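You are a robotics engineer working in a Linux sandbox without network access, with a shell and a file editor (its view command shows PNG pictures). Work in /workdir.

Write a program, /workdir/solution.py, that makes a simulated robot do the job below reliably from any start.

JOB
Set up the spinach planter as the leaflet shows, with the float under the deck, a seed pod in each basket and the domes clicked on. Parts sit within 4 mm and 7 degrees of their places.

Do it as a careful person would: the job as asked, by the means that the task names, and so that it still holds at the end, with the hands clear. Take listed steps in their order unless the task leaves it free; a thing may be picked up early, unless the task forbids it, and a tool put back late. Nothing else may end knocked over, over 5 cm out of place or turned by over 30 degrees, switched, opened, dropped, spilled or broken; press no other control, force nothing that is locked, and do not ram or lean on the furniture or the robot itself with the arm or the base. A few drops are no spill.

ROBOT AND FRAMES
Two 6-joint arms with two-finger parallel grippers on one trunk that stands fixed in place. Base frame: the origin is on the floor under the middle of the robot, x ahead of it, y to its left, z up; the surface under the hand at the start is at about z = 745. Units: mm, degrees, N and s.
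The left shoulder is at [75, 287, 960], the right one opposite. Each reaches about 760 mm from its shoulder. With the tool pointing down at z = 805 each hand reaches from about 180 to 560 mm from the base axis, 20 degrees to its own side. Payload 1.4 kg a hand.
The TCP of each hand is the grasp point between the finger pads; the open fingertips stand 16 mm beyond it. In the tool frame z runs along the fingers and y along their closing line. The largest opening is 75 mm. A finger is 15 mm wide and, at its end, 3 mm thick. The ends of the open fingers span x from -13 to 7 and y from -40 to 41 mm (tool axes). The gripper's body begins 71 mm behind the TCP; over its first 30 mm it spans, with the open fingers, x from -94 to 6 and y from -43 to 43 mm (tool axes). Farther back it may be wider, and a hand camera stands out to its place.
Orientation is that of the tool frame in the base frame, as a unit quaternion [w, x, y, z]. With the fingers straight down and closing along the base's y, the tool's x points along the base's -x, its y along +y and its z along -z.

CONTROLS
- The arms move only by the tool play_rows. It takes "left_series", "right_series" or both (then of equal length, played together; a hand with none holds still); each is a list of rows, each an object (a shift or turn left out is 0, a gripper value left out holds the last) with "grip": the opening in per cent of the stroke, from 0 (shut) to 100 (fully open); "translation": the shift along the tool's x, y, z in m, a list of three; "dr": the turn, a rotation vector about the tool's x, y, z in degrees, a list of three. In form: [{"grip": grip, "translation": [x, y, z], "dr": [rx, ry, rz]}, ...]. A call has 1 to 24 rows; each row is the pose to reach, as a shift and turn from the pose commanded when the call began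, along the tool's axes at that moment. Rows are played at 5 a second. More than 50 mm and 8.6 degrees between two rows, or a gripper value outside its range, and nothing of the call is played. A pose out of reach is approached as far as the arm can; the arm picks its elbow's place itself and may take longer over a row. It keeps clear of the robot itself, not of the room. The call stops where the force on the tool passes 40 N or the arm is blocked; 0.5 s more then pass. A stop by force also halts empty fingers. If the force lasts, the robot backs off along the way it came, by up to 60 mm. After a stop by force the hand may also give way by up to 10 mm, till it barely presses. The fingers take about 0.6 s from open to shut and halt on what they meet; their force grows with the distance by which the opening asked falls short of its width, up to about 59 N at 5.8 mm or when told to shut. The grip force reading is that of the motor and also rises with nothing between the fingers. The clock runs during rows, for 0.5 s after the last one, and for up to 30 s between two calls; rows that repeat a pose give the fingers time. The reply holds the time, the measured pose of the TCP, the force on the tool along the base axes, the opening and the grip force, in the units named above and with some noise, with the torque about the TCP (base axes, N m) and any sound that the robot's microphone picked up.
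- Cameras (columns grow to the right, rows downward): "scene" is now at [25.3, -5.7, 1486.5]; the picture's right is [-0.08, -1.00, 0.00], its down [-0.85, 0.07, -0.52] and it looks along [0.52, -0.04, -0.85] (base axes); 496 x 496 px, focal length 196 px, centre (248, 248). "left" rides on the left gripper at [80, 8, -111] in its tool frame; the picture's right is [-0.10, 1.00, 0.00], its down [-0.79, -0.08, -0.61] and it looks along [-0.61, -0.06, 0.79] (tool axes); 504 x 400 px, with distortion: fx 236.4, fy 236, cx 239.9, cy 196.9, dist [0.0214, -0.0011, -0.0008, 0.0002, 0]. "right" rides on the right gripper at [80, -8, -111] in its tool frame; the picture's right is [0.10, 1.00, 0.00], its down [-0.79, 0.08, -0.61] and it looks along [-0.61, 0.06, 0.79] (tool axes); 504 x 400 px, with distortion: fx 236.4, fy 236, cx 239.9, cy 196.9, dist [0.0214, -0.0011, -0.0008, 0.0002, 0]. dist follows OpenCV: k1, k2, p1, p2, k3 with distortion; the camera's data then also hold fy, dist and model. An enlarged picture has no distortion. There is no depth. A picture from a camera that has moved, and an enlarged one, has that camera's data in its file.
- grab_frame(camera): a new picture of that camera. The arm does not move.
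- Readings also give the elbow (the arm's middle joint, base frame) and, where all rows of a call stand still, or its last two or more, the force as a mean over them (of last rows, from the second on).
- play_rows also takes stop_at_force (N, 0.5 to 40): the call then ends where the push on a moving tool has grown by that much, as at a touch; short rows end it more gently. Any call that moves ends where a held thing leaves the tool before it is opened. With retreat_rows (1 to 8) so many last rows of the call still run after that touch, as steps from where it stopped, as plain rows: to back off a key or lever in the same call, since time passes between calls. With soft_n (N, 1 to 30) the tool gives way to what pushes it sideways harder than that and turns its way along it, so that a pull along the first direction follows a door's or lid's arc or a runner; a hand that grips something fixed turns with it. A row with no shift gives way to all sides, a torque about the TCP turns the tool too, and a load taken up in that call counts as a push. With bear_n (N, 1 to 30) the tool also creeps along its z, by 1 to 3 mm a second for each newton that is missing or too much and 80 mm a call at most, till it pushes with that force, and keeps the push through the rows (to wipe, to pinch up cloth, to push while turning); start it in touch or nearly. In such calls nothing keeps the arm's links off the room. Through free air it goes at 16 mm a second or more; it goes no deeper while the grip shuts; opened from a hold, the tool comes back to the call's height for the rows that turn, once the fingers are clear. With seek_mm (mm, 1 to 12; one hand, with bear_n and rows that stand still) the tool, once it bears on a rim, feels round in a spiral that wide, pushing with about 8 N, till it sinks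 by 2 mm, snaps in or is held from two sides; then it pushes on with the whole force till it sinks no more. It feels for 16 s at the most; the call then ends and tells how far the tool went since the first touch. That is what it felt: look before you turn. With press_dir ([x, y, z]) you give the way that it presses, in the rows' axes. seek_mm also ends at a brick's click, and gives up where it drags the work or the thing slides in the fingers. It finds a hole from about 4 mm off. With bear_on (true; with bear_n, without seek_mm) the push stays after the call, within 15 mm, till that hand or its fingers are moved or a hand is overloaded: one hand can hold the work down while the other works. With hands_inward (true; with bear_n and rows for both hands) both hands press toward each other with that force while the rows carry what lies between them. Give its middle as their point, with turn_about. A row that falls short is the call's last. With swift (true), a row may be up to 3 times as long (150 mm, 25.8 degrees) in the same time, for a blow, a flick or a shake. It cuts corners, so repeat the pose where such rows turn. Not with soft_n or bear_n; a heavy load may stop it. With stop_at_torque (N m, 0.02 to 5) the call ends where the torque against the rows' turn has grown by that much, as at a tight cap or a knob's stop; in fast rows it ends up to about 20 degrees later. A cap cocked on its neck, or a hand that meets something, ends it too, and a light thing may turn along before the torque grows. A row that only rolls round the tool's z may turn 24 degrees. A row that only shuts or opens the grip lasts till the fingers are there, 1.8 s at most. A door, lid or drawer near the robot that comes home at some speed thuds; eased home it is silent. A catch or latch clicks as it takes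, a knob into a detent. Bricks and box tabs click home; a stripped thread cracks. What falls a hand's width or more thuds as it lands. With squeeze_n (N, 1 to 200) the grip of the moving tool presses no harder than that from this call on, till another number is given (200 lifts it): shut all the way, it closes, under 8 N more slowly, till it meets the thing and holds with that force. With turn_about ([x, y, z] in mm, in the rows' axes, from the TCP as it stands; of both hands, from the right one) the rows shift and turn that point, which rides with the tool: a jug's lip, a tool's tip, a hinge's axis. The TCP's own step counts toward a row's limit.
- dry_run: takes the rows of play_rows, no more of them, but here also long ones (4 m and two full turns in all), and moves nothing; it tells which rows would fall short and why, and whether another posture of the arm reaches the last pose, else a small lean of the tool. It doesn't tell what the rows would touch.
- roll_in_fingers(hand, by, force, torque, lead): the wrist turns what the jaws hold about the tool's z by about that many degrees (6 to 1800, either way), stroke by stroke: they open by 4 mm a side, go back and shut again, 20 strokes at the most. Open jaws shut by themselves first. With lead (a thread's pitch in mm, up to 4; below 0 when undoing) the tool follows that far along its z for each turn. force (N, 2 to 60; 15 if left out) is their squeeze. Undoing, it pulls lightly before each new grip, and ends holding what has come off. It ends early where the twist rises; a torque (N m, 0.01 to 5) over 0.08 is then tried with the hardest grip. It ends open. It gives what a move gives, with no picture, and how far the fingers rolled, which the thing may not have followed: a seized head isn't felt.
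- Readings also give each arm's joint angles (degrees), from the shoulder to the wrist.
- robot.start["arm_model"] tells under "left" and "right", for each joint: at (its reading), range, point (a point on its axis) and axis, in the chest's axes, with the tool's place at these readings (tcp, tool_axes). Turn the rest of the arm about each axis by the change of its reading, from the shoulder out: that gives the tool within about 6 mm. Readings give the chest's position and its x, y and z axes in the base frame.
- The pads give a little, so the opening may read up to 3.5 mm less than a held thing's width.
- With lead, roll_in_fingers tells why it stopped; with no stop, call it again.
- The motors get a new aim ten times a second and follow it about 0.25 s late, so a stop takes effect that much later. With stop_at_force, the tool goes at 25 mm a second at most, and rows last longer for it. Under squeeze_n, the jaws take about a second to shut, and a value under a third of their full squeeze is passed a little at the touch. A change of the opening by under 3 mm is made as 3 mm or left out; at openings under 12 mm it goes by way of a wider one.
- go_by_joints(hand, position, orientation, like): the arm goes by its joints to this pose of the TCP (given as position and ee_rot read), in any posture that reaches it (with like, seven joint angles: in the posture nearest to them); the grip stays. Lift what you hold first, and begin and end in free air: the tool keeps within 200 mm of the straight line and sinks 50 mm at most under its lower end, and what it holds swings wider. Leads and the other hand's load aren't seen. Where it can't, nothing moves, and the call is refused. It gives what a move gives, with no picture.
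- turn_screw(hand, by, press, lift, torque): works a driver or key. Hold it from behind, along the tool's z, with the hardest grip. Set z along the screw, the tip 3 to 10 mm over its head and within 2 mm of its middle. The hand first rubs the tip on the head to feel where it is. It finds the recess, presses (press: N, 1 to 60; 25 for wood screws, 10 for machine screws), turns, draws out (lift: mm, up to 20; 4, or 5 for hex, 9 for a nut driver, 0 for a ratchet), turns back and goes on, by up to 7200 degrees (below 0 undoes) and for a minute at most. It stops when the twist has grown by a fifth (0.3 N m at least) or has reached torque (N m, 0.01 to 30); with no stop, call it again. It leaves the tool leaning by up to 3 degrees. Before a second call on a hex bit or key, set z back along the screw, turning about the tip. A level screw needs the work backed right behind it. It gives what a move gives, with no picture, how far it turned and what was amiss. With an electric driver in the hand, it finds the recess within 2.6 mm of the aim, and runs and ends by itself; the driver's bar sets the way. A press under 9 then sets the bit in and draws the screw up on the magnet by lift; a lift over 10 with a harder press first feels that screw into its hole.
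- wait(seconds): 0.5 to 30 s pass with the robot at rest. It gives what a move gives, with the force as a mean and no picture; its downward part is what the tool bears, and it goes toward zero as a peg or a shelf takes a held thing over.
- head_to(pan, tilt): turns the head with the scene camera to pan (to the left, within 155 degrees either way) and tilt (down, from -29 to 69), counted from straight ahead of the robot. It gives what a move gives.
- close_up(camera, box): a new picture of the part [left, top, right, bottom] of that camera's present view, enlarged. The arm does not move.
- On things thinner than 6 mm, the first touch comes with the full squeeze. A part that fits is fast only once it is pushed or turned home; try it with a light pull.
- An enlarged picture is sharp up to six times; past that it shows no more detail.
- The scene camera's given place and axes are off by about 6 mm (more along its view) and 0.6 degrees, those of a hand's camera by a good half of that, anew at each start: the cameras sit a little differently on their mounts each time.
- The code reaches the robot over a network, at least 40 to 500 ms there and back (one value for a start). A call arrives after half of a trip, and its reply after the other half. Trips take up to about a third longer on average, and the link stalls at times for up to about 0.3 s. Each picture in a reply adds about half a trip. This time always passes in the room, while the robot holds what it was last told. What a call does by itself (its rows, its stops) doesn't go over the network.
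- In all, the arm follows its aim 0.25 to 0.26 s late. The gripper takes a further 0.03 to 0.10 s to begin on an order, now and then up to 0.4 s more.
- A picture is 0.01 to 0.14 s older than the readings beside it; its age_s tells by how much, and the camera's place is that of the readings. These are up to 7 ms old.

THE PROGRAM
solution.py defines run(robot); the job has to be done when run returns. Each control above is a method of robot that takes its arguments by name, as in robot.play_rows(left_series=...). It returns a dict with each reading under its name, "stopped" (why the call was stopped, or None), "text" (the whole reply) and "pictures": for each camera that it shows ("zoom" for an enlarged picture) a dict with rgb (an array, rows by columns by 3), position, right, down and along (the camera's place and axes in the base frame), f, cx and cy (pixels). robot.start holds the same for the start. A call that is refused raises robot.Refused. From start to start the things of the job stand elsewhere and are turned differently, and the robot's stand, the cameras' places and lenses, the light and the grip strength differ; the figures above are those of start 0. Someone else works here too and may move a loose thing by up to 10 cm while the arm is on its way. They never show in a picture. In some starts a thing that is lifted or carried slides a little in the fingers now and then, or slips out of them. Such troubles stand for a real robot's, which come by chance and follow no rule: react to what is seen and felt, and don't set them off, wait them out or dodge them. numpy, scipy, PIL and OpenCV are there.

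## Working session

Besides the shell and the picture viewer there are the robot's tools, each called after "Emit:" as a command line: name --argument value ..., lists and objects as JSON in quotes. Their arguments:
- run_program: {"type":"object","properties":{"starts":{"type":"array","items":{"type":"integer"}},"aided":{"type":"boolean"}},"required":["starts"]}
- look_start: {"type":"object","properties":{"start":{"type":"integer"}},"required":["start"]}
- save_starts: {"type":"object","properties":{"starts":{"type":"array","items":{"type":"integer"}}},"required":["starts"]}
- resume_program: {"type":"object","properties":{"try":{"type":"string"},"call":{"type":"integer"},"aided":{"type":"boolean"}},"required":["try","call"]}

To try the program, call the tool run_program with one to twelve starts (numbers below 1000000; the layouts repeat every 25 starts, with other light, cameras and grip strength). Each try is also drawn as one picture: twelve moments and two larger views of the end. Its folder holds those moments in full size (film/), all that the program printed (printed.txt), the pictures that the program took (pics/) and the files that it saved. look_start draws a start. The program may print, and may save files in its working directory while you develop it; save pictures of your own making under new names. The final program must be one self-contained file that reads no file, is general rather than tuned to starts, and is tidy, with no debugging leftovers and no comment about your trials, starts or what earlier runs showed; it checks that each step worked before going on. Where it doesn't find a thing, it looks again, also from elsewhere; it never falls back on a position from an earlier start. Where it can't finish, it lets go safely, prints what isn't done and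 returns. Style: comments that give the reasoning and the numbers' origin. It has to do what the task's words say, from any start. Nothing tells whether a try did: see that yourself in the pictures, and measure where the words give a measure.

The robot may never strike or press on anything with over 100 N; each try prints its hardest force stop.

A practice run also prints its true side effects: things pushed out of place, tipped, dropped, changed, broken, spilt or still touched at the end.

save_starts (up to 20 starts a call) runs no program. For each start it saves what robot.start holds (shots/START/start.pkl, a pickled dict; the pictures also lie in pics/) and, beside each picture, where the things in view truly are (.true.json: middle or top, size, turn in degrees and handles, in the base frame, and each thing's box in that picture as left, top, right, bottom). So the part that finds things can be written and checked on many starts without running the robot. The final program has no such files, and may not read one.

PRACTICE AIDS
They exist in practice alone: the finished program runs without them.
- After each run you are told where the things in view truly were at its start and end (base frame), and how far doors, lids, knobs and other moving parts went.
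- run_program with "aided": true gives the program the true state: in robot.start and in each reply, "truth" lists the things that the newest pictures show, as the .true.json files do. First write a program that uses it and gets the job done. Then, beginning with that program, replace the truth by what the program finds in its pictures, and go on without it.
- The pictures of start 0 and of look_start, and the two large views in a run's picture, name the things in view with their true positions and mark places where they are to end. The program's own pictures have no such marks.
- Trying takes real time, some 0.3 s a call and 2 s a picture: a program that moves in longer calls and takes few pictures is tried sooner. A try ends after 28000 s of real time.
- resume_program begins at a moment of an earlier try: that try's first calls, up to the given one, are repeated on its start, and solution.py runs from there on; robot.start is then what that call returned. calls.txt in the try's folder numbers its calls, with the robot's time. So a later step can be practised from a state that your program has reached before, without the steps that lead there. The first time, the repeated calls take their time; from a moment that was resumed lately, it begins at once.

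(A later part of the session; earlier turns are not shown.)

```bash
cd /workdir; cat src/40_arm.py src/60_plan.py
```

```text
# ---------------------------------------------------------------------------
# One arm: where its hand truly is, and how to bring it somewhere
# ---------------------------------------------------------------------------
FRICTION = vec(0.30, 0.65, 0.50, 0.38, 0.45, 0.42)  # degrees by which each joint stops short of its aim
BACKLASH = 0.15  # degrees by which the arm trails the base motor; gravity takes up the other joints' play
LEAD = FRICTION + vec(BACKLASH, 0, 0, 0, 0, 0)
STIFFNESS = np.radians(vec(80, 80, 80, 10, 10, 10))  # N m per degree between aim and angle, from force readings
# Rough link masses (frame, centre, kg); they only give the shape of the sag, whose size is fitted.
MASSES = ((1, (0, 0, 132), 1.47), (2, (-50, 0, 125), 1.0), (3, (0, 0, 40), 0.47), (4, (0, 0, 20), 0.4),
          (5, (5, 0, 70), 0.7))
# The errors that are fitted at each start, as (usual value, spread): six joint offsets, the base's
# shift and tilt, the camera's shift and tilt on its mount, and the give of joints 2 to 5 per N m.
ERRORS = np.array([(0, 0.8), (0.6, 0.6), (0, 0.6), (0, 3), (0, 2), (0, 3),
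                   (0, 15), (0, 12), (3, 5), (0, 0.3), (-0.7, 0.3), (0, 0.6),
                   (0, 4), (0, 4), (0, 4), (0, 0.35), (0, 0.35), (0, 0.35),
                   (0.03, 0.015), (0.005, 0.015), (0.3, 0.15), (0.5, 0.3)])
UNMODELLED = np.diag(vec(0.4, 0.4, 0.4, 0.05, 0.05, 0.05) ** 2)  # what that model leaves, mm and degrees
# The links as rows of balls: (frame, from, to, radius).
LINKS = ((1, (0, 0, 150), (0, 0, 264), 50), (2, (-60, 0, 30), (-60, 0, 245), 42), (3, (0, 0, 37), (0, 0, 74), 40))


class Trouble(Exception):
    """A step did not work; the message says what was seen or felt."""


def jacobian(hand, q):
    """Tool shift (mm) and turn (rad) per radian of each joint, and gravity's torque on each (N m)."""
    frames = links(hand, q)
    axes = np.array([f[:3, k] for f, k in zip(frames, (2, 1, 1, 1, 0, 2))])
    origins = np.array([f[:3, 3] for f in frames[:6]])
    torque = np.zeros(6)
    for k, centre, mass in MASSES:
        arm = apply(frames[k], centre) - origins[:k + 1]
        torque[:k + 1] += 9.81e-3 * mass * (axes[:k + 1, 1] * arm[:, 0] - axes[:k + 1, 0] * arm[:, 1])
    return np.vstack([np.cross(axes, frames[6][:3, 3] - origins).T, axes.T]), torque


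def take(robot, camera, whole, points, margin):
    """A camera's whole picture, or an enlarged one of the part that shows these points."""
    if points is None:
        return View(robot.grab_frame(camera=camera)["pictures"][camera])
    pixels = np.clip(whole.project(points), 0, whole.size)
    low, high = pixels.min(0) - margin, pixels.max(0) + margin
    size = whole.size * np.clip(((high - low) / whole.size).max(), 1 / 6, 0.98)  # sharp up to six times
    low = np.clip((low + high - size) / 2, 0, whole.size - size)
    reply = robot.close_up(camera=camera, box=[int(v) for v in np.r_[low, low + size]])
    return View(reply["pictures"]["zoom"])


class Arm:
    def __init__(self, robot, hand):
        self.robot, self.hand = robot, hand
        self.whole = View(robot.start["pictures"][hand])
        self.mount = inv(tool_of(robot.start, hand)) @ self.whole.given
        self.forget()
        self.held, self.held_doubt = None, None             # a Thing and its covariance, in the tool frame
        self.held_width = 0.0                               # the opening at which it was gripped
        self.clicks = 0                                     # how many were heard while this arm moved
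        self.q = inverse(hand, tool_of(robot.start, hand))  # the motors' angles, as read
        self.aim, self.aim_known = self.q.copy(), True      # and as last commanded
        self.load = np.zeros(6)                             # the share of the aim that bears a force
        self.base_angle = self.q[0]                         # the arm's side of the base joint's play
        self.read(robot.start)

    # -- the true pose ------------------------------------------------------
    def forget(self):
        self.errors, self.covariance, self.sightings = ERRORS[:, 0].copy(), np.diag(ERRORS[:, 1] ** 2), []

    def footing(self, errors):
        base = pose(BASE[self.hand])
        return nudged(base, errors[6:12]) @ inv(base)

    @staticmethod
    def sag(errors, torque):
        return np.r_[0, errors[18:22], 0] * torque + vec(0, 0, 0, 0.09, 0.09, 0) * np.tanh(torque / 0.05)

    def model(self, q, errors=None, torque=None):
        e = self.errors if errors is None else errors
        torque = jacobian(self.hand, q)[1] if torque is None else torque
        return self.footing(e) @ forward(self.hand, q + e[:6] + self.sag(e, torque))

    def camera(self, q, errors=None, torque=None):
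        e = self.errors if errors is None else errors
        return self.model(q, e, torque) @ nudged(self.mount, e[12:18])

    @property
    def angles(self):
        return np.r_[self.base_angle, self.q[1:]]

    @property
    def tool(self):
        return self.model(self.angles)

    def roughly(self, T):
        """The joint angles for one tool pose or many, but for the sag of about half a degree."""
        return inverse(self.hand, inv(self.footing(self.errors)) @ T) - self.errors[:6]

    def solve(self, T):
        """The joint angles that truly bring the tool to T."""
        q = self.roughly(T)
        if slack(q) < 0:
            raise Trouble(f"the {self.hand} hand cannot reach {T[:3, 3].round()}")
        return q - self.sag(self.errors, jacobian(self.hand, q)[1])

    def read(self, reply):
        self.reply, self.opening = reply, reply[self.hand + "_gripper_width"]
        self.clicks += any(word in str(reply.get("heard")) for word in ("snap", "click"))
        self.moved_to(tool_of(reply, self.hand))

    def moved_to(self, T):
        q = inverse(self.hand, T)
        self.q = self.q if np.isnan(q).any() else q
        self.base_angle = float(np.clip(self.base_angle, self.q[0] - BACKLASH, self.q[0] + BACKLASH))

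    def frames(self, q):
        return self.footing(self.errors) @ np.array(links(self.hand, q + self.errors[:6]))

    def link_balls(self, q):
        frames = self.frames(q)
        return np.vstack([balls_at(frames[k], np.linspace((*a, r), (*b, r), 5)) for k, a, b, r in LINKS])

    def balls(self, q, opening, loaded=True):
        """The room that the arm, its hand and what it holds take up at these joint angles."""
        tool = self.frames(q)[6]
        held = [balls_at(tool @ self.held.pose, self.held.shape.balls)] if loaded and self.held else []
        return np.vstack([self.link_balls(q), balls_at(tool, hand_balls(round(opening)))] + held)

    def solids(self):
        """The arm and its hand as solids."""
        frames, hand = self.frames(self.angles), hand_solids(self.opening) + HAND_BACK
        solids = [box((a[0] - r, a[0] + r), (-r, r), (a[2] - r, b[2] + r)).at(frames[k]) for k, a, b, r in LINKS]
        return solids + [solid.at(self.tool) for solid in hand]

    def burden(self):
        return placed(self.held.shape, self.tool @ self.held.pose) if self.held else []

    # -- the hand camera and the calibration --------------------------------
    def look(self, points=None, margin=25):
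        """A picture from the hand camera; enlarged round the given base-frame points, if any."""
        self.whole.pose = self.camera(self.angles)
        view = take(self.robot, self.hand, self.whole, points, margin)
        self.moved_to(view.given @ inv(self.mount))
        view.pose, view.angles = self.camera(self.angles), self.angles
        view.fingers = [s.at(self.tool) for s in hand_solids(self.opening)]
        return view

    def learn(self, view, fit, truth):
        """Refit the arm's errors, given that a thing that stands at `truth` appeared at fit.pose."""
        weight = fit.seen @ np.linalg.inv(np.eye(6) + UNMODELLED @ fit.seen)
        self.sightings.append((view.angles, view.pose, fit.pose, truth, weight))
        for _ in range(2):
            H = np.diag(ERRORS[:, 1] ** -2.0)
            g = H @ (ERRORS[:, 0] - self.errors)
            for q, assumed, seen, true, weight in self.sightings:
                J, expected = self.sensitivity(q, assumed, true)
                miss = gap(expected, seen)
                weight = weight / (1 + miss @ weight @ miss / 400 * (len(self.sightings) > 4))
                H, g = H + J.T @ weight @ J, g + J.T @ weight @ miss
            self.covariance = np.linalg.inv(H)
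            self.errors = self.errors + self.covariance @ g

    def sensitivity(self, q, assumed, true):
        """How a thing's apparent pose changes with each error, and that apparent pose."""
        torque = jacobian(self.hand, q)[1]
        appears = [assumed @ inv(self.camera(q, self.errors + d, torque)) @ true
                   for d in np.vstack([np.zeros(len(ERRORS)), 0.01 * np.eye(len(ERRORS))])]
        return np.column_stack([gap(appears[0], T) for T in appears[1:]]) / 0.01, appears[0]

    def doubt(self, q, T):
        """The covariance of the apparent pose of a thing at T, seen from joint angles q."""
        J = self.sensitivity(q, self.camera(q), T)[0]
        return J @ self.covariance @ J.T + UNMODELLED

    # -- moving -------------------------------------------------------------
    def play(self, aims, grip=None):
        """Play joint aims as rows, five a second; a step that is too long for one row gets several."""
        rows = [self.aim]
        for q in aims:
            step = gap(forward(self.hand, rows[-1]), forward(self.hand, q))
            rows += list(np.linspace(rows[-1], q, 2 + int(max(norm(step[:3]) / 47, norm(step[3:]) / 8)))[1:])
        for first in range(1, len(rows), 24):
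            start, series, motor = inv(forward(self.hand, self.aim)), [], self.q[0]
            for self.aim in rows[first:first + 24]:
                D = start @ forward(self.hand, self.aim)
                series.append({"translation": (D[:3, 3] / 1000).tolist(), "dr": rotvec(D).tolist()})
                if grip is not None:
                    series[-1]["grip"] = float(np.clip(grip / 0.75, 0, 100))
                motor = np.clip(motor, self.aim[0] - FRICTION[0], self.aim[0] + FRICTION[0])
                self.base_angle = np.clip(self.base_angle, motor - BACKLASH, motor + BACKLASH)
            self.send(series)

    def send(self, series, **options):
        try:
            self.read(self.robot.play_rows(**{self.hand + "_series": series}, **options))
            stopped = self.reply["stopped"]
        except self.robot.Refused as refusal:
            stopped = str(refusal)
        if self.held and self.opening < self.held_width / 2 or "left the tool" in str(stopped):
            self.held, stopped = None, "the part slipped out of the fingers"
        if stopped:
            self.aim, self.aim_known, self.load = self.q.copy(), False, np.zeros(6)
            raise Trouble(f"{self.hand} arm: {stopped}")

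    def take_aim(self):
        """Rows count from the commanded pose, which a stop leaves unknown; an absolute move sets it anew."""
        T = forward(self.hand, self.q)
        x, y, z, w = Rotation.from_matrix(T[:3, :3]).as_quat().tolist()
        self.aim, self.aim_known, self.load = self.q.copy(), True, np.zeros(6)
        try:
            self.read(self.robot.go_by_joints(hand=self.hand, position=T[:3, 3].tolist(), orientation=[w, x, y, z],
                                              like=self.reply[self.hand + "_joint angles"]))
        except self.robot.Refused:
            self.aim_known = False

    def leverage(self, q, point):
        """The shift (mm) and turn (degrees) of a point in the tool frame, per degree of each joint."""
        J = jacobian(self.hand, q)[0]
        return np.vstack([np.radians(J[:3] + np.cross(J[3:].T, forward(self.hand, q)[:3, :3] @ point).T), J[3:]])

    def bearing(self, q, push):
        """What the soft joints' aim needs on top, to carry the load or to push down with the fingertips."""
        point, weight = (self.held.middle, 9.81 * self.held.shape.mass) if self.held else (TIP, 0)
        return np.degrees(self.leverage(q, point)[2]) / 1000 * (weight - push) / STIFFNESS

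    def follow(self, path, grip=None, push=0.0, rest=1, extra=0.0):
        """Bring the joints along a path, each aimed ahead of its motion by what friction costs it."""
        aims, at, way = [], self.angles, np.clip((self.aim - self.load - self.angles) / LEAD, -1, 1)
        for q, force in zip(path, np.broadcast_to(push, len(path))):
            moving = abs(q - at) > 0.1
            way, at = np.where(moving, np.sign(q - at), way), np.where(moving, q, at)
            self.load = self.bearing(q, force)
            aims.append(at + way * (LEAD + extra * moving) + self.load)
        self.play(aims + aims[-1:] * rest, grip)

    def paced(self, corners, speed):
        """Rows along straight lines in joint space, easing in and out; speed in mm a row."""
        corners = np.array(corners)
        fine = np.vstack([np.linspace(a, b, 2 + int(abs(b - a).max() / 8)) for a, b in zip(corners, corners[1:])])
        tools = np.array([forward(self.hand, q)[:3, 3] for q in fine])
        # A row may turn by 8.6 degrees and shift by 50 mm, so a degree counts as 6 mm.
        steps = np.maximum(np.linalg.norm(np.diff(tools, axis=0), axis=1), 6 * abs(np.diff(fine, axis=0)).max(1))
        length = np.r_[0, np.cumsum(steps)]
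        n = int(length[-1] / speed) + 2
        rate = np.minimum(1.0, np.minimum(np.arange(n) + 1, n - np.arange(n)) / 2)
        at = np.cumsum(rate) / rate.sum() * length[-1]
        return list(np.column_stack([np.interp(at, length, fine[:, j]) for j in range(6)]))

    def straight(self, A, B, speed):
        """The joint path that takes the tool straight from A to B, slowing down at the end."""
        step = gap(A, B)
        n = int(max(norm(step[:3]), 3 * norm(step[3:])) / speed) + 1
        return [self.solve(nudged(A, step * s)) for s in np.r_[np.arange(1, n), n - 0.4, n] / n]

    def glide(self, *poses, speed=12.0, **options):
        poses = (self.tool,) + poses
        self.follow(sum((self.straight(A, B, speed) for A, B in zip(poses, poses[1:])), []), **options)

    def settle(self, T, point, tolerance, tries=6):
        """Nudge joints till a point of the tool frame is where T has it, within six tolerances.

        A joint sticks till it jumps by a quarter of a degree, and lands to 0.17 degrees. So as few
        as will do are moved, and one that has stuck is aimed farther ahead the next time.
        """
        extra = np.zeros(6)
        for _ in range(tries):
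            miss = gap(self.tool @ pose(point), T @ pose(point)) / tolerance
            if norm(miss) < 1:
                return
            J, options, before = self.leverage(self.q, point) / tolerance[:, None], [], self.angles
            for joints in (list(c) for n in range(1, 7) for c in combinations(range(6), n)):
                step = np.zeros(6)
                step[joints] = np.linalg.solve(J[:, joints].T @ J[:, joints] + 0.05 * np.eye(len(joints)), J[:, joints].T @ miss)
                step = np.sign(step) * np.maximum(abs(step), 0.25)
                options.append((norm(miss - J @ step) ** 2 + (0.17 * norm(J[:, joints])) ** 2, step))
            step = min(options, key=lambda option: option[0])[1]
            self.follow([before + step], rest=0, extra=extra)
            extra = np.where((step != 0) & (abs(self.angles - before) < 0.08), extra + 0.15, 0.0)
            note("settle", miss * tolerance, step, self.angles - before)  # dev

    def grip(self, *openings, **options):
        """Move the fingers. The aims first go back to where the joints are, or these would creep meanwhile."""
        self.load = self.bearing(self.q, 0)
        self.play([self.q + self.load])
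        for _ in range(3):
            self.send([{"grip": float(np.clip(opening / 0.75, 0, 100))} for opening in openings], **options)
            openings, force = openings[-1:], self.reply[self.hand + "_gripper_force"]
            note("fingers", openings, self.opening, force)  # dev
            if abs(self.opening - openings[0]) < 2 or force > 0.5 * min(options.get("squeeze_n", 40), 40):
                return


# ---------------------------------------------------------------------------
# Choosing grasps and routes
# ---------------------------------------------------------------------------
STANDOFF = 70.0  # from this far back the hand camera sees a part past the fingers
HOVER = 18.0     # how far above its first gate a part comes in
PARK = {hand: vec(85 * SIDE[hand], -12, 100, 80, 0, 0) for hand in HANDS}  # out of the scene camera's sight
TRUNK = [box((-150, 90), (-90, 90), (0, 1600))] + [cone([(60, 0), (60, 990)]).at(pose(BASE[h] * (1, 1, 0))) for h in HANDS]

# A place in the planter: its pose in the tank's frame, the poses above it at which the part is
# lined up on its way in, by how much it may be off sideways there, and from how high it may be let go.
# A tight one also has the height of the rim on which the part can catch.
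Seat = namedtuple("Seat", "shape pose gates play drops rim", defaults=[None])
Stance = namedtuple("Stance", "cost tool opening")
NOWHERE = Stance(np.inf, None, None)


def strain(q):
    """A cost for postures near the end of a joint's range or with a nearly straight elbow."""
    free = slack(q)
    return np.where(free < 2, np.inf, np.maximum(10 - free, 0) / 5 + np.maximum(40 - np.nan_to_num(q[..., 2]), 0) / 20)


@lru_cache
def grasps_of(shape):
    """The grasps at which only the pads touch the part, on the way in as well."""
    room = Room(shape.solids)
    return [g for g in shape.grasps if all(room.gaps(balls_at(backed(g.pose, back), hand_balls(g.width + more))).min() > 0.5
                                           for back, more in ((0, 3), (15, 10), (35, 10)))] + shape.grasps_within


class Stances:
    """Where an arm can have its tool to hold a part at pose T: by grasp, and by the part's symmetries.

    Reach is worked out for all at once and gives a lower bound of the cost; room only when asked.
    `ways` lists (height above T, play of each open finger, cost), the best first.
    """

    def __init__(self, arm, shape, T, grasps, room, rise, ways):
        self.arm, self.grasps, self.room, self.ways, self.known = arm, grasps, room, ways, {}
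        poses = np.array([pose(R=turn(Z * spin)) for spin in shape.spins])
        self.tools = tools = T @ poses @ np.array([g.pose for g in grasps])[:, None]
        q = arm.roughly(np.array([tools, backed(tools, STANDOFF), shifted(tools, rise * Z)]))
        lean, tilt = np.arccos(np.clip(-tools[..., 2, 2], -1, 1)), abs(tools[..., 2, 1])
        way = np.nan_to_num(abs(q[1] - arm.q).max(-1))
        self.bounds = strain(q).max(0) + 1.5 * lean + 3 * tilt + way / 150

    def best(self, i):
        if i not in self.known:
            best = NOWHERE
            for k in np.argsort(self.bounds[i]):
                if self.bounds[i, k] >= best.cost:
                    break
                for height, play, cost in self.ways:
                    tool, opening = shifted(self.tools[i, k], height * Z), min(round(self.grasps[i].width + 2 * play), 75)
                    cost += self.bounds[i, k]
                    if cost < best.cost:
                        best = min(best, Stance(cost + self.crowding(tool, opening, self.grasps[i].width), tool, opening),
                                   key=lambda stance: stance.cost)
            self.known[i] = best
        return self.known[i]

    def crowding(self, tool, opening, width):
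        """A cost for what comes near the hand, open or shut, and near its way there."""
        balls = [self.arm.balls(self.arm.roughly(tool), opening, False), balls_at(tool, hand_balls(round(width)))]
        gaps = self.room.gaps(np.vstack(balls))
        if gaps.min() < 1.5:
            return np.inf
        way = self.room.gaps(np.vstack([balls_at(backed(tool, back), hand_balls(opening)) for back in (15, 35, STANDOFF)]))
        gaps = np.minimum(gaps, way - 1)
        return np.inf if gaps.min() < 1.5 else float((np.maximum(9 - gaps, 0) ** 2).sum() / 20)


def rise_of(thing, room):
    """How far a part has to be lifted to come clear of all that is round it."""
    balls = balls_at(thing.pose, thing.shape.balls)
    return next((up for up in (20, 35, 50, 65) if room.gaps(balls + (0, 0, up, 0)).min() > 8), 80)


def picking(arm, thing, grasps, room):
    ways = (0, 10, 0), (0, 7, 0.7), (0, 4.5, 2)
    return Stances(arm, thing.shape, thing.pose, grasps, room, rise_of(thing, room), ways)


def placing(arm, seat, tank, grasps, room):
    ways = [(drop, play, drop / 5 + cost) for drop in seat.drops for play, cost in ((8, 0), (4, 1))]
    return Stances(arm, seat.shape, tank @ seat.pose, grasps, room, seat.gates[0][2, 3] - seat.pose[2, 3] + HOVER, ways)


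def best_grasp(pick, place, limit=np.inf):
    """The cheapest grasp that suits both ends, as (cost, index), if there is one under the limit."""
    own = np.array([g.cost for g in pick.grasps])
    bounds, best = own + pick.bounds.min(1) + place.bounds.min(1), (limit, None)
    for i in np.argsort(bounds):
        if bounds[i] >= best[0]:
            break
        cost = own[i] + place.best(i).cost
        if cost + pick.bounds[i].min() < best[0] and cost + pick.best(i).cost < best[0]:
            best = (cost + pick.best(i).cost, i)
    return best


def apart(a, b):
    """The distance between two sets of balls."""
    return float((cdist(a[:, :3], b[:, :3]) - a[:, 3:] - b[:, 3]).min())


def second_grasps(first, place):
    """How the other hand can take a part from grasp `first` and seat it: (cost, grasp), the best first."""
    giver = np.vstack([balls_at(backed(first.pose, back), hand_balls(round(first.width + more)))
                       for back, more in ((0, 0), (0, 14), (25, 14))])
    own, found = np.array([g.cost for g in place.grasps]), []
    for i in np.argsort(own + place.bounds.min(1))[:40]:
        grasp = place.grasps[i]
        for spin in range(0, 360, 15) if np.isfinite(place.best(i).cost) else ():
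            T = pose(R=turn(Z * spin)) @ grasp.pose
            free = min(apart(giver, balls_at(backed(T, back), hand_balls(grasp.width + more)))
                       for back, more in ((0, 0), (0, 18), (25, 18)))
            if free > 3:
                found.append((own[i] + place.best(i).cost + max(12 - free, 0) / 2, grasp._replace(pose=T)))
    return sorted(found, key=lambda f: f[0])


def meeting(giver, taker, grasps, room, spot):
    """The tool poses near a spot at which one hand can take what the other holds, by one of these grasps."""
    axes = np.array([turn(Z * yaw) @ turn(Y * -lean) @ tool_axes(roll) for yaw, lean, roll in
                     product(range(-120, 121, 15), range(30, 121, 15), range(-180, 180, 20))])
    offsets = np.array(list(product((-60, 0), (-60, 0, 60), (0, 50))))
    gives = np.tile(np.eye(4), (len(offsets), len(axes), 1, 1))
    gives[..., :3, :3], gives[..., :3, 3] = axes, spot + offsets[:, None]
    costs = strain(giver.roughly(np.array([gives, backed(gives, 50)]))).max(0) + np.linalg.norm(offsets, axis=1)[:, None] / 60
    gives, costs, best = gives[np.isfinite(costs)], costs[np.isfinite(costs)], (np.inf,)
    costs = costs + abs(giver.roughly(gives)[:, 3:]).max(1) / 60
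    for own, grasp in grasps[:12]:
        takes = gives @ giver.held.pose @ grasp.pose
        q = taker.roughly(np.array([takes, backed(takes, STANDOFF)]))
        total = own + costs + strain(q).max(0) + np.nan_to_num(abs(q[0, :, 3:]).max(1)) / 60
        for k in np.argsort(total)[:60]:
            if total[k] >= best[0]:
                break
            a, b = giver.balls(giver.roughly(gives[k]), 75), taker.balls(q[0, k], 75)
            if room.gaps(np.vstack([a, b])).min() > 25 and apart(giver.link_balls(giver.roughly(gives[k])), b) > 20 \
                    and apart(taker.link_balls(q[0, k]), a) > 20:
                best = total[k], gives[k], grasp
    if len(best) == 1:
        raise Trouble(f"no place for the hands to pass the {giver.held.shape.name}")
    return best[1:]


def route(arm, goal, opening, room, margin):
    """Corners in joint space from where the arm is to `goal`, `margin` mm clear of the room if it can.

    The ways are straight, have either end raised and drawn in, or make a random detour; the shortest is
    tried first. Less clearance counts as extra length, and so does the height at which a part is carried.
    """
    def gap_at(q):
        return room.gaps(arm.balls(q, opening)).min()

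    def raised(q):
        T = forward(arm.hand, q)
        inward = unit((BASE[arm.hand] - T[:3, 3]) * (1, 1, 0))
        moves = ((30, 0), (60, 0), (100, 0), (70, 15), (120, 40), (180, 90), (20, 90), (80, 170), (220, 170))
        found = inverse(arm.hand, np.array([shifted(T, up * Z + back * inward) for up, back in moves]))
        return [q] + [np.clip(f, LOWEST + 3, HIGHEST - 3) for f in found if not np.isnan(f).any()]

    def clear(corners, margin):
        path = arm.paced(corners, 15)
        need = np.minimum(ends[0] + 2 * np.arange(len(path)), ends[1] + 2 * np.arange(len(path))[::-1]) - 2
        order = np.argsort(np.arange(len(path)) % 5, kind="stable")  # coarse first, to fail early
        return all(gap_at(path[i]) >= min(need[i], margin) for i in order)

    start, random = arm.angles, np.random.default_rng(0)
    ends = gap_at(start), gap_at(goal)
    ways = [[start, a, b, goal] for a in raised(start) for b in raised(goal)]
    for k in random.integers(len(ways), size=150):
        _, a, b, _ = ways[k]
        via = (a + b) / 2 + random.normal((0, -10, 5, 0, 0, 0), (10, 12, 15, 20, 20, 20))
        ways.append([start, a, np.clip(via, LOWEST + 5, HIGHEST - 5), b, goal])
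    lengths = [abs(np.diff(way, axis=0)).sum(0) @ vec(3, 3, 2, 1, 1, 0.3) + 100 * len(way)
               + (arm.held and 1.5 * max(forward(arm.hand, q)[2, 3] for q in way[1:-1]) or 0) for way in ways]
    choices = [(length + extra, share, way) for length, way in zip(lengths, ways)
               for share, extra in ((1, 0), (0.6, 150), (0.25, 2000))]
    for _, share, way in sorted(choices, key=lambda choice: choice[0]):
        if clear(way, share * margin):
            return way
    raise Trouble(f"no clear route for the {arm.hand} arm")
```

```bash
cd /workdir; head -c 18000 src/70_job.py
```

```text
# ---------------------------------------------------------------------------
# The job
# ---------------------------------------------------------------------------
ATTEMPTS = 16
# After a part has caught on a rim it is aimed anew, then off to each side in turn, in shares of its play.
DITHER = np.array([(0, 0, 0), (0, 0, 0), (1, 0, 0), (-1, 0, 0), (0, 1, 0), (0, -1, 0)])


class Caught(Trouble):
    """A part did not go down into its seat."""


class Job:
    def __init__(self, robot):
        self.arms = {hand: Arm(robot, hand) for hand in HANDS}
        self.robot, self.scene = robot, None
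        self.origin = None  # the pose from which the last part was taken
        self.letdowns = []  # the spots at which picking has failed

    # -- getting about ------------------------------------------------------
    def travel(self, arm, goal, opening=None, margin=22, park_other=True):
        """Take an arm to these joint angles by a clear route, the other arm out of the way."""
        other = self.arms[OTHER[arm.hand]]
        if park_other:
            self.park(other)
        if not arm.aim_known:
            arm.take_aim()
        way = route(arm, goal, max(opening or 0, arm.opening), self.scene.room(more=other.solids() + other.burden()), margin)
        note("route", arm.hand, len(way), [forward(arm.hand, q)[:3, 3].round() for q in way[1:]]) if arm.held else 0  # dev
        arm.follow(arm.paced(way, 30 if arm.held else 40), opening)

    def park(self, arm):
        if abs(arm.q - PARK[arm.hand]).max() > 3:
            self.travel(arm, PARK[arm.hand], margin=35, park_other=False)

    def check(self, seat=None):
        for arm in self.arms.values():
            self.park(arm)
        return self.scene.check(seat)

    # -- getting to know the scene and the arms -----------------------------
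    def prepare(self):
        for arm in self.arms.values():
            arm.follow(arm.paced([arm.q, PARK[arm.hand]], 40))
        self.scene = Scene(self.robot)
        for arm in self.arms.values():
            for _ in range(3):
                if self.calibrate(arm):
                    break
            else:
                raise Trouble(f"the {arm.hand} hand's camera does not show the tank")

    def calibrate(self, arm):
        """Look at the tank from the postures that tell most about the arm's errors, and fit those."""
        scene, tank = self.scene, self.scene.tank
        decks = [thing for thing in scene.loose if thing.shape is DECK]
        target = Group([(TANK, np.eye(4))] + [(DECK, inv(tank) @ deck.pose) for deck in decks])
        middle, room, postures = apply(tank, (40, 0, 50)), scene.room(), []
        arm.forget()
        for roll, side, lean, distance in product((-100, -50, 0, 50, 100), (-30, 0, 30), (-40, -20, 0, 20), (260, 340)):
            R = turn(Z * heading(middle - BASE[arm.hand])) @ turn(vec(side, lean, 0)) @ tool_axes(roll)
            q = inverse(arm.hand, pose(middle - R @ (arm.mount[:3, 3] + distance * unit(vec(-0.25, 0, 1))), R))
            if slack(q) > 3 and room.gaps(arm.balls(q, 75)).min() > 45:
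                postures.append((q, arm.sensitivity(q, arm.camera(q), tank)[0] / vec(0.6, 0.6, 0.6, 0.15, 0.15, 0.15)[:, None]))
        for _ in range(min(11, len(postures))):
            gains = [np.linalg.slogdet(np.eye(6) + J @ arm.covariance @ J.T)[1] - 0.004 * abs(q - arm.q).max() for q, J in postures]
            self.travel(arm, postures.pop(int(np.argmax(gains)))[0], 75, margin=45)
            view, starts = arm.look(), [tank]
            if len(arm.sightings) < 3:
                rolled = [pose(view.eye, turn(view.pose[:3, 2] * roll)) @ shifted(tank, -view.eye) for roll in range(-8, 9, 2)]
                starts = [T for T, _ in sorted((slide(view, target, T, 40, 2) for T in rolled), key=lambda s: -s[1])[:3]]
            prior = np.linalg.inv(4 * arm.doubt(view.angles, tank))
            fit = max((Fit(view, target, tank, prior, T, (8, 6, 4, 2.5, 2, 2)) for T in starts), key=lambda f: f.count)
            note("calib", arm.hand, fit.count, round(fit.support, 2), round(fit.weakest, 2), gap(tank, fit.pose))  # dev
            if fit.support > 0.7:
                arm.learn(view, fit, tank)
            if len(arm.sightings) == 7:
                break
        # All this is void if someone has moved the tank or the deck meanwhile.
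        self.check()
        scene.survey()
        moves = [gap(tank, scene.tank)] + [gap(deck.pose, scene.last_seen[DECK]) for deck in decks]
        note(arm.errors, moves)  # dev
        return len(arm.sightings) >= 5 and all(norm(move[:3]) < 1.5 for move in moves)

    # -- looking ------------------------------------------------------------
    def find_again(self, arm, thing):
        """The part as the hand camera shows it now; its neighbours are listed anew as well."""
        scene, shape, found = self.scene, thing.shape, []
        long = shape in (DECK, BAR, POST)
        view = arm.look(None if long else thing.middle + corners((-60, -60, 0), (60, 60, 1)), 0)
        if not long or shape is POST and thing.pose[2, 2] < 0.5:
            found = scene.search(view, thing)
        same = [t for t, quality in found if t.shape is shape and norm(t.middle - thing.middle) < 25 and quality > 0.55]
        if not same:  # what is long, or has no wood behind it, is found by its edges alone
            view.blockers = scene.solids(without=[thing])
            in_holder = Room(scene.holder.solids).gaps(balls_at(thing.pose, shape.balls))[0] < -3
            prior = spread((1.5, 1.5, 1), (2, 2, 1)) if in_holder else spread((8, 8, 1.5), (0.5, 1, 2) if long else 2)
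            start = thing.pose if long else slide(view, shape, thing.pose, 12 * view.scale(thing.middle))[0]
            fit = Fit(view, shape, thing.pose, prior, start, (8, 6, 4, 2.5, 2))
            note("edges", shape.name, round(fit.support, 2), round(fit.weakest, 2), fit.count, gap(thing.pose, fit.pose), off_truth(shape, fit.pose))  # dev
            same = [Thing(shape, fit.pose)] * (fit.weakest > (0.35 if long else 0.55))
        keep("again", view, shape, same[0].pose if same else thing.pose, arm)  # dev
        note("again", [(round(q, 2), off_truth(t.shape, t.pose)) for t, q in found])  # dev
        if not same:
            raise Trouble(f"the {shape.name} is not where it was seen")
        scene.loose.remove(thing)
        for neighbour in [t for t, quality in found if quality > 0.8] + same[:1]:
            scene.merge(neighbour)
        return same[0]

    def still_there(self, arm, thing):
        """A last look from close by, as someone may have moved the part."""
        view = arm.look(thing.points if thing.shape not in (DECK, BAR, POST) else None)
        view.blockers = self.scene.solids(without=[thing])
        fit = Fit(view, thing.shape, thing.pose, spread(1.5, 1.5 if thing.shape is not POST else 0.5), reaches=(8, 5, 3, 2))
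        keep("close", view, thing.shape, fit.pose, arm)  # dev
        note("close", round(fit.support, 2), round(fit.weakest, 2), fit.count, round(fit.surprise, 1), gap(thing.pose, fit.pose), off_truth(thing.shape, fit.pose))  # dev
        if fit.support < 0.45:
            raise Trouble(f"the {thing.shape.name} is no longer under the hand")

    def see_held(self, arm, view, error):
        """Refit the held part's pose in the fingers; `error` is how well the view knows the tool, in mm.

        Mostly the part is where it was gripped, and the picture adds little. It is taken to have
        slid or swung between the pads only if its edges fit clearly better so.
        """
        shape, tool = arm.held.shape, arm.tool
        expected, axes, pad = tool @ arm.held.pose, np.kron(np.eye(2), tool[:3, :3]), tool @ pose(PAD)
        still = axes @ arm.held_doubt @ axes.T + np.linalg.inv(spread(error, error / 5))
        fit = best = Fit(view, shape, expected, np.linalg.inv(still), reaches=(5, 3, 2, 2))
        starts, reach = [expected], 1
        if fit.weakest < 0.5:
            coarse, reach = view.coarse(pad[:3, 3], 1.0), 2
            swung = [pad @ pose(R=turn(Y * degrees)) @ inv(pad) @ expected for degrees in range(-40, 41, 4)]
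            tried = sorted((slide(coarse, shape, T, 14 * coarse.scale(pad[:3, 3])) for T in swung), key=lambda s: -s[1])
            starts += [T for T, _ in tried[:3]]
        slid = np.linalg.inv(still + reach ** 2 * np.linalg.inv(spread_about(pad, expected, (5, 1, 5), (3, 8, 3))))
        other = max((Fit(view, shape, expected, slid, T, (14, 10, 6, 4, 2.5, 2)[2 * (T is not expected):]) for T in starts),
                    key=lambda f: f.support + f.weakest - f.surprise / 100)
        note("held", round(fit.support, 2), round(fit.weakest, 2), fit.count, round(fit.surprise, 1), gap(expected, fit.pose), "slid", round(other.support, 2), round(other.weakest, 2), gap(expected, other.pose), off_truth(shape, fit.pose))  # dev
        if other.support + other.weakest > fit.support + fit.weakest + 0.3 or fit.surprise > 25:
            best = other
            note("TAKEN as slid", off_truth(shape, best.pose))  # dev
        keep("held", view, shape, best.pose, arm)  # dev
        if best.support > 0.5:
            # Distance is judged from size, which is known to about 0.4 per cent only.
            ray = np.r_[0.004 * (pad[:3, 3] - view.eye), 0, 0, 0]
            T, doubt = best.with_doubt(UNMODELLED + np.outer(ray, ray))
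            arm.held, arm.held_doubt = Thing(shape, inv(tool) @ T), axes.T @ doubt @ axes

    def glance_at_held(self, arm):
        """By the hand's own camera. Only the edges that show against the wood are trusted."""
        view = arm.look(apply(arm.tool, arm.held.points))
        view.fingers += self.scene.solids() if arm.held.shape not in (DECK, BAR) else []
        self.see_held(arm, view, 0.3)

    def oversee(self, arm):
        """By the scene camera: how far the tank has been moved, and where a long part is beside it."""
        view = self.scene.tank_view(np.vstack([solid.points for solid in arm.burden()] + [arm.tool[:3, 3]]))
        view.blockers = arm.solids() + arm.burden()
        moved = self.scene.find_tank(view)
        if arm.held and arm.held.shape in (DECK, BAR):
            view.blockers, view.fingers = self.scene.assembly()[len(TANK.solids):] + [s.at(self.scene.tank) for s in TANK.walls], arm.solids()
            self.see_held(arm, view, 0.7)
        elif arm.held:  # dev
            view.blockers, view.fingers = self.scene.assembly(), arm.solids()  # dev
            keep("over", view, arm.held.shape, arm.tool @ arm.held.pose, arm)  # dev
        return moved

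    # -- picking ------------------------------------------------------------
    def plan(self, seat, things, gently=True):
        """The best (arm, thing, grasp, stance) for bringing one of these things to a seat.

        If there is none, the fingers may push the small parts beside it out of their way.
        """
        scene, grasps, best, limit = self.scene, grasps_of(seat.shape), None, np.inf
        small = [] if gently else [thing for thing in scene.loose if thing.shape in (BASKET, POD, DOME)]
        places = {hand: placing(arm, seat, scene.tank, grasps, scene.room()) for hand, arm in self.arms.items()}
        picks = [(arm, thing, picking(arm, thing, grasps, scene.room(without=small + [thing])))
                 for arm in self.arms.values() for thing in things]
        for arm, thing, pick in picks:
            limit, i = best_grasp(pick, places[arm.hand], limit)
            if i is not None:
                best = arm, thing, grasps[i], pick.best(i)
        # A part that lies the wrong way up for both hands is passed from one to the other. Which height
        # the first hand takes decides whether the second has room, so each height is tried.
        own, heights = np.array([g.cost for g in grasps]) / 2 + 8, np.round([apply(g.pose, PAD)[2] / 8 for g in grasps])
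        for arm, thing, pick in picks if isinstance(seat.shape, Lathe) and limit > 14 else ():
            for height in np.unique(heights):
                order = [i for i in np.argsort(own + pick.bounds.min(1)) if heights[i] == height][:20]
                for i in sorted(order, key=lambda i: own[i] + pick.best(i).cost)[:2]:
                    first = own[i] + pick.best(i).cost
                    for cost, _ in second_grasps(grasps[i], places[OTHER[arm.hand]])[:1] if first < limit else ():
                        if first + cost < limit:
                            limit, best = first + cost, (arm, thing, grasps[i], pick.best(i))
        if best is None and gently:
            return self.plan(seat, things, False)
        if best is None:
            raise Trouble(f"no way to bring a {seat.shape.name} to its place")
        note("plan", best[0].hand, round(limit, 1), best[1].middle, "tilt", round(angle(best[1].pose[:3, 2], Z)), "q", best[0].roughly(best[3].tool).round(), best[3].opening, "hold", apply(best[2].pose, PAD), round(angle(best[2].pose[:3, 2], -Z)))  # dev
        return best

    def candidates(self, shape):
        """The parts of one kind that have let the hand down least often."""
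        things = [thing for thing in self.scene.loose if thing.shape is shape]
        counts = [sum(norm(spot - thing.middle) < 15 for spot in self.letdowns) for thing in things]
        if not things or min(counts) >= 3:
            self.sweep(shape)
            things = [thing for thing in self.scene.loose if thing.shape is shape]
            counts = [sum(norm(spot - thing.middle) < 15 for spot in self.letdowns) for thing in things]
        if not things:
            raise Trouble(f"no {shape.name} is in sight")
        return [thing for thing, count in zip(things, counts) if count == min(counts)]

    def sweep(self, shape):
        """Look for a part with the hand cameras, from all over the bench."""
        scene, known = self.scene, [thing.middle for thing in self.scene.loose]
        for arm in self.arms.values() if isinstance(shape, Lathe) else ():
            for x, y in ((280, 470), (430, 470), (430, 250), (280, 250), (280, 30), (430, 30)):
                at = vec(x, y * SIDE[arm.hand], 950)
                q = arm.roughly(pose(at, tool_axes(heading(at - BASE[arm.hand]), 5)))
                if slack(q) > 2 and scene.room().gaps(arm.balls(q, 75)).min() > 20:
                    self.travel(arm, q, 75)
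                    new = [thing for thing, quality in scene.search(arm.look())
                           if quality > 0.6 and all(norm(thing.middle - middle) > 22 for middle in known)]
                    for thing in new:
                        scene.merge(thing)
                    if any(thing.shape is shape for thing in new):
                        return

    def pick(self, seat):
        shape = seat.shape
        arm, thing, grasp, stance = self.plan(seat, self.candidates(shape))
        self.letdowns.append(thing.middle)
        # The hand camera is best at placing the part from close to the posture in which it is taken.
        for _ in range(3):
            self.travel(arm, arm.solve(backed(stance.tool, STANDOFF)), stance.opening)
            arm, thing, grasp, stance = self.plan(seat, [self.find_again(arm, thing)])
            step = gap(arm.tool, backed(stance.tool, STANDOFF))
            if norm(step[:3]) < 20 and norm(step[3:]) < 18:
                break
        else:
            self.travel(arm, arm.solve(backed(stance.tool, STANDOFF)), stance.opening)
        arm.glide(backed(stance.tool, STANDOFF - 10), backed(stance.tool, 32), grip=stance.opening)
        self.still_there(arm, thing)
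        self.take(arm, shape, grasp, stance.tool)
        self.origin = thing.pose
        self.scene.loose.remove(thing)
        arm.glide(shifted(stance.tool, rise_of(thing, self.scene.room()) * Z), speed=8)
        self.letdowns.pop()
        return arm

    def take(self, arm, shape, grasp, tool):
        """Go in and shut the fingers on a part for which `tool` is the right pose."""
        arm.glide(tool, speed=8)
        note("reach", gap(tool @ pose(PAD), arm.tool @ pose(PAD)))  # dev
        if norm(apply(arm.tool, PAD) - apply(tool, PAD)) > 8:
            raise Trouble(f"the fingers met something on their way to the {shape.name}")
        arm.settle(tool, PAD, vec(2.5, 2.5, 2, 3, 3, 1.5 if shape in (DECK, BAR) else 3), 3)
        arm.grip(0, squeeze_n=shape.squeeze)
        note("grip", gap(tool @ pose(PAD), arm.tool @ pose(PAD)), "width", arm.opening, round(grasp.width))  # dev
        if not -6 < arm.opening - grasp.width < 4:
            raise Trouble(f"the fingers closed to {arm.opening:.0f} mm on the {shape.name}")
        # The pads centre the part between them and square it; along their faces it stays as it stood.
        off = gap(pose(PAD), inv(arm.tool) @ tool @ pose(PAD)) * (1, 0, 1, 0, 1, 0)
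        arm.held, arm.held_width = Thing(shape, nudged(pose(PAD), off) @ pose(-PAD) @ inv(grasp.pose)), arm.opening
        arm.held_doubt = np.linalg.inv(spread_about(pose(PAD), arm.held.pose, (1, 0.5, 1), (1, 1.5, 1)))

    def hand_over(self, giver, seat):
        """Pass the held part to the other hand, over the board behind the tank."""
        scene, taker, shape = self.scene, self.arms[OTHER[giver.hand]], seat.shape
        place = placing(taker, seat, scene.tank, grasps_of(shape), scene.room())
        first = Grasp(inv(giver.held.pose), giver.opening, 0)
        tool, grasp = meeting(giver, taker, second_grasps(first, place), scene.room(), apply(scene.tank, (110, 0, 180)))
        self.travel(giver, giver.solve(tool))
        self.glance_at_held(giver)
        tool = giver.tool @ giver.held.pose @ grasp.pose
        note("meet", tool[:3, 3], giver.q, taker.solve(tool), "hold", apply(grasp.pose, PAD), round(angle(grasp.pose[:3, 2], -Z)))  # dev
        self.travel(taker, taker.solve(backed(tool, STANDOFF)), grasp.width + 18, park_other=False)
        # So far from where they were calibrated, the arms disagree by some millimetres: the taker looks itself.
        T = giver.
```

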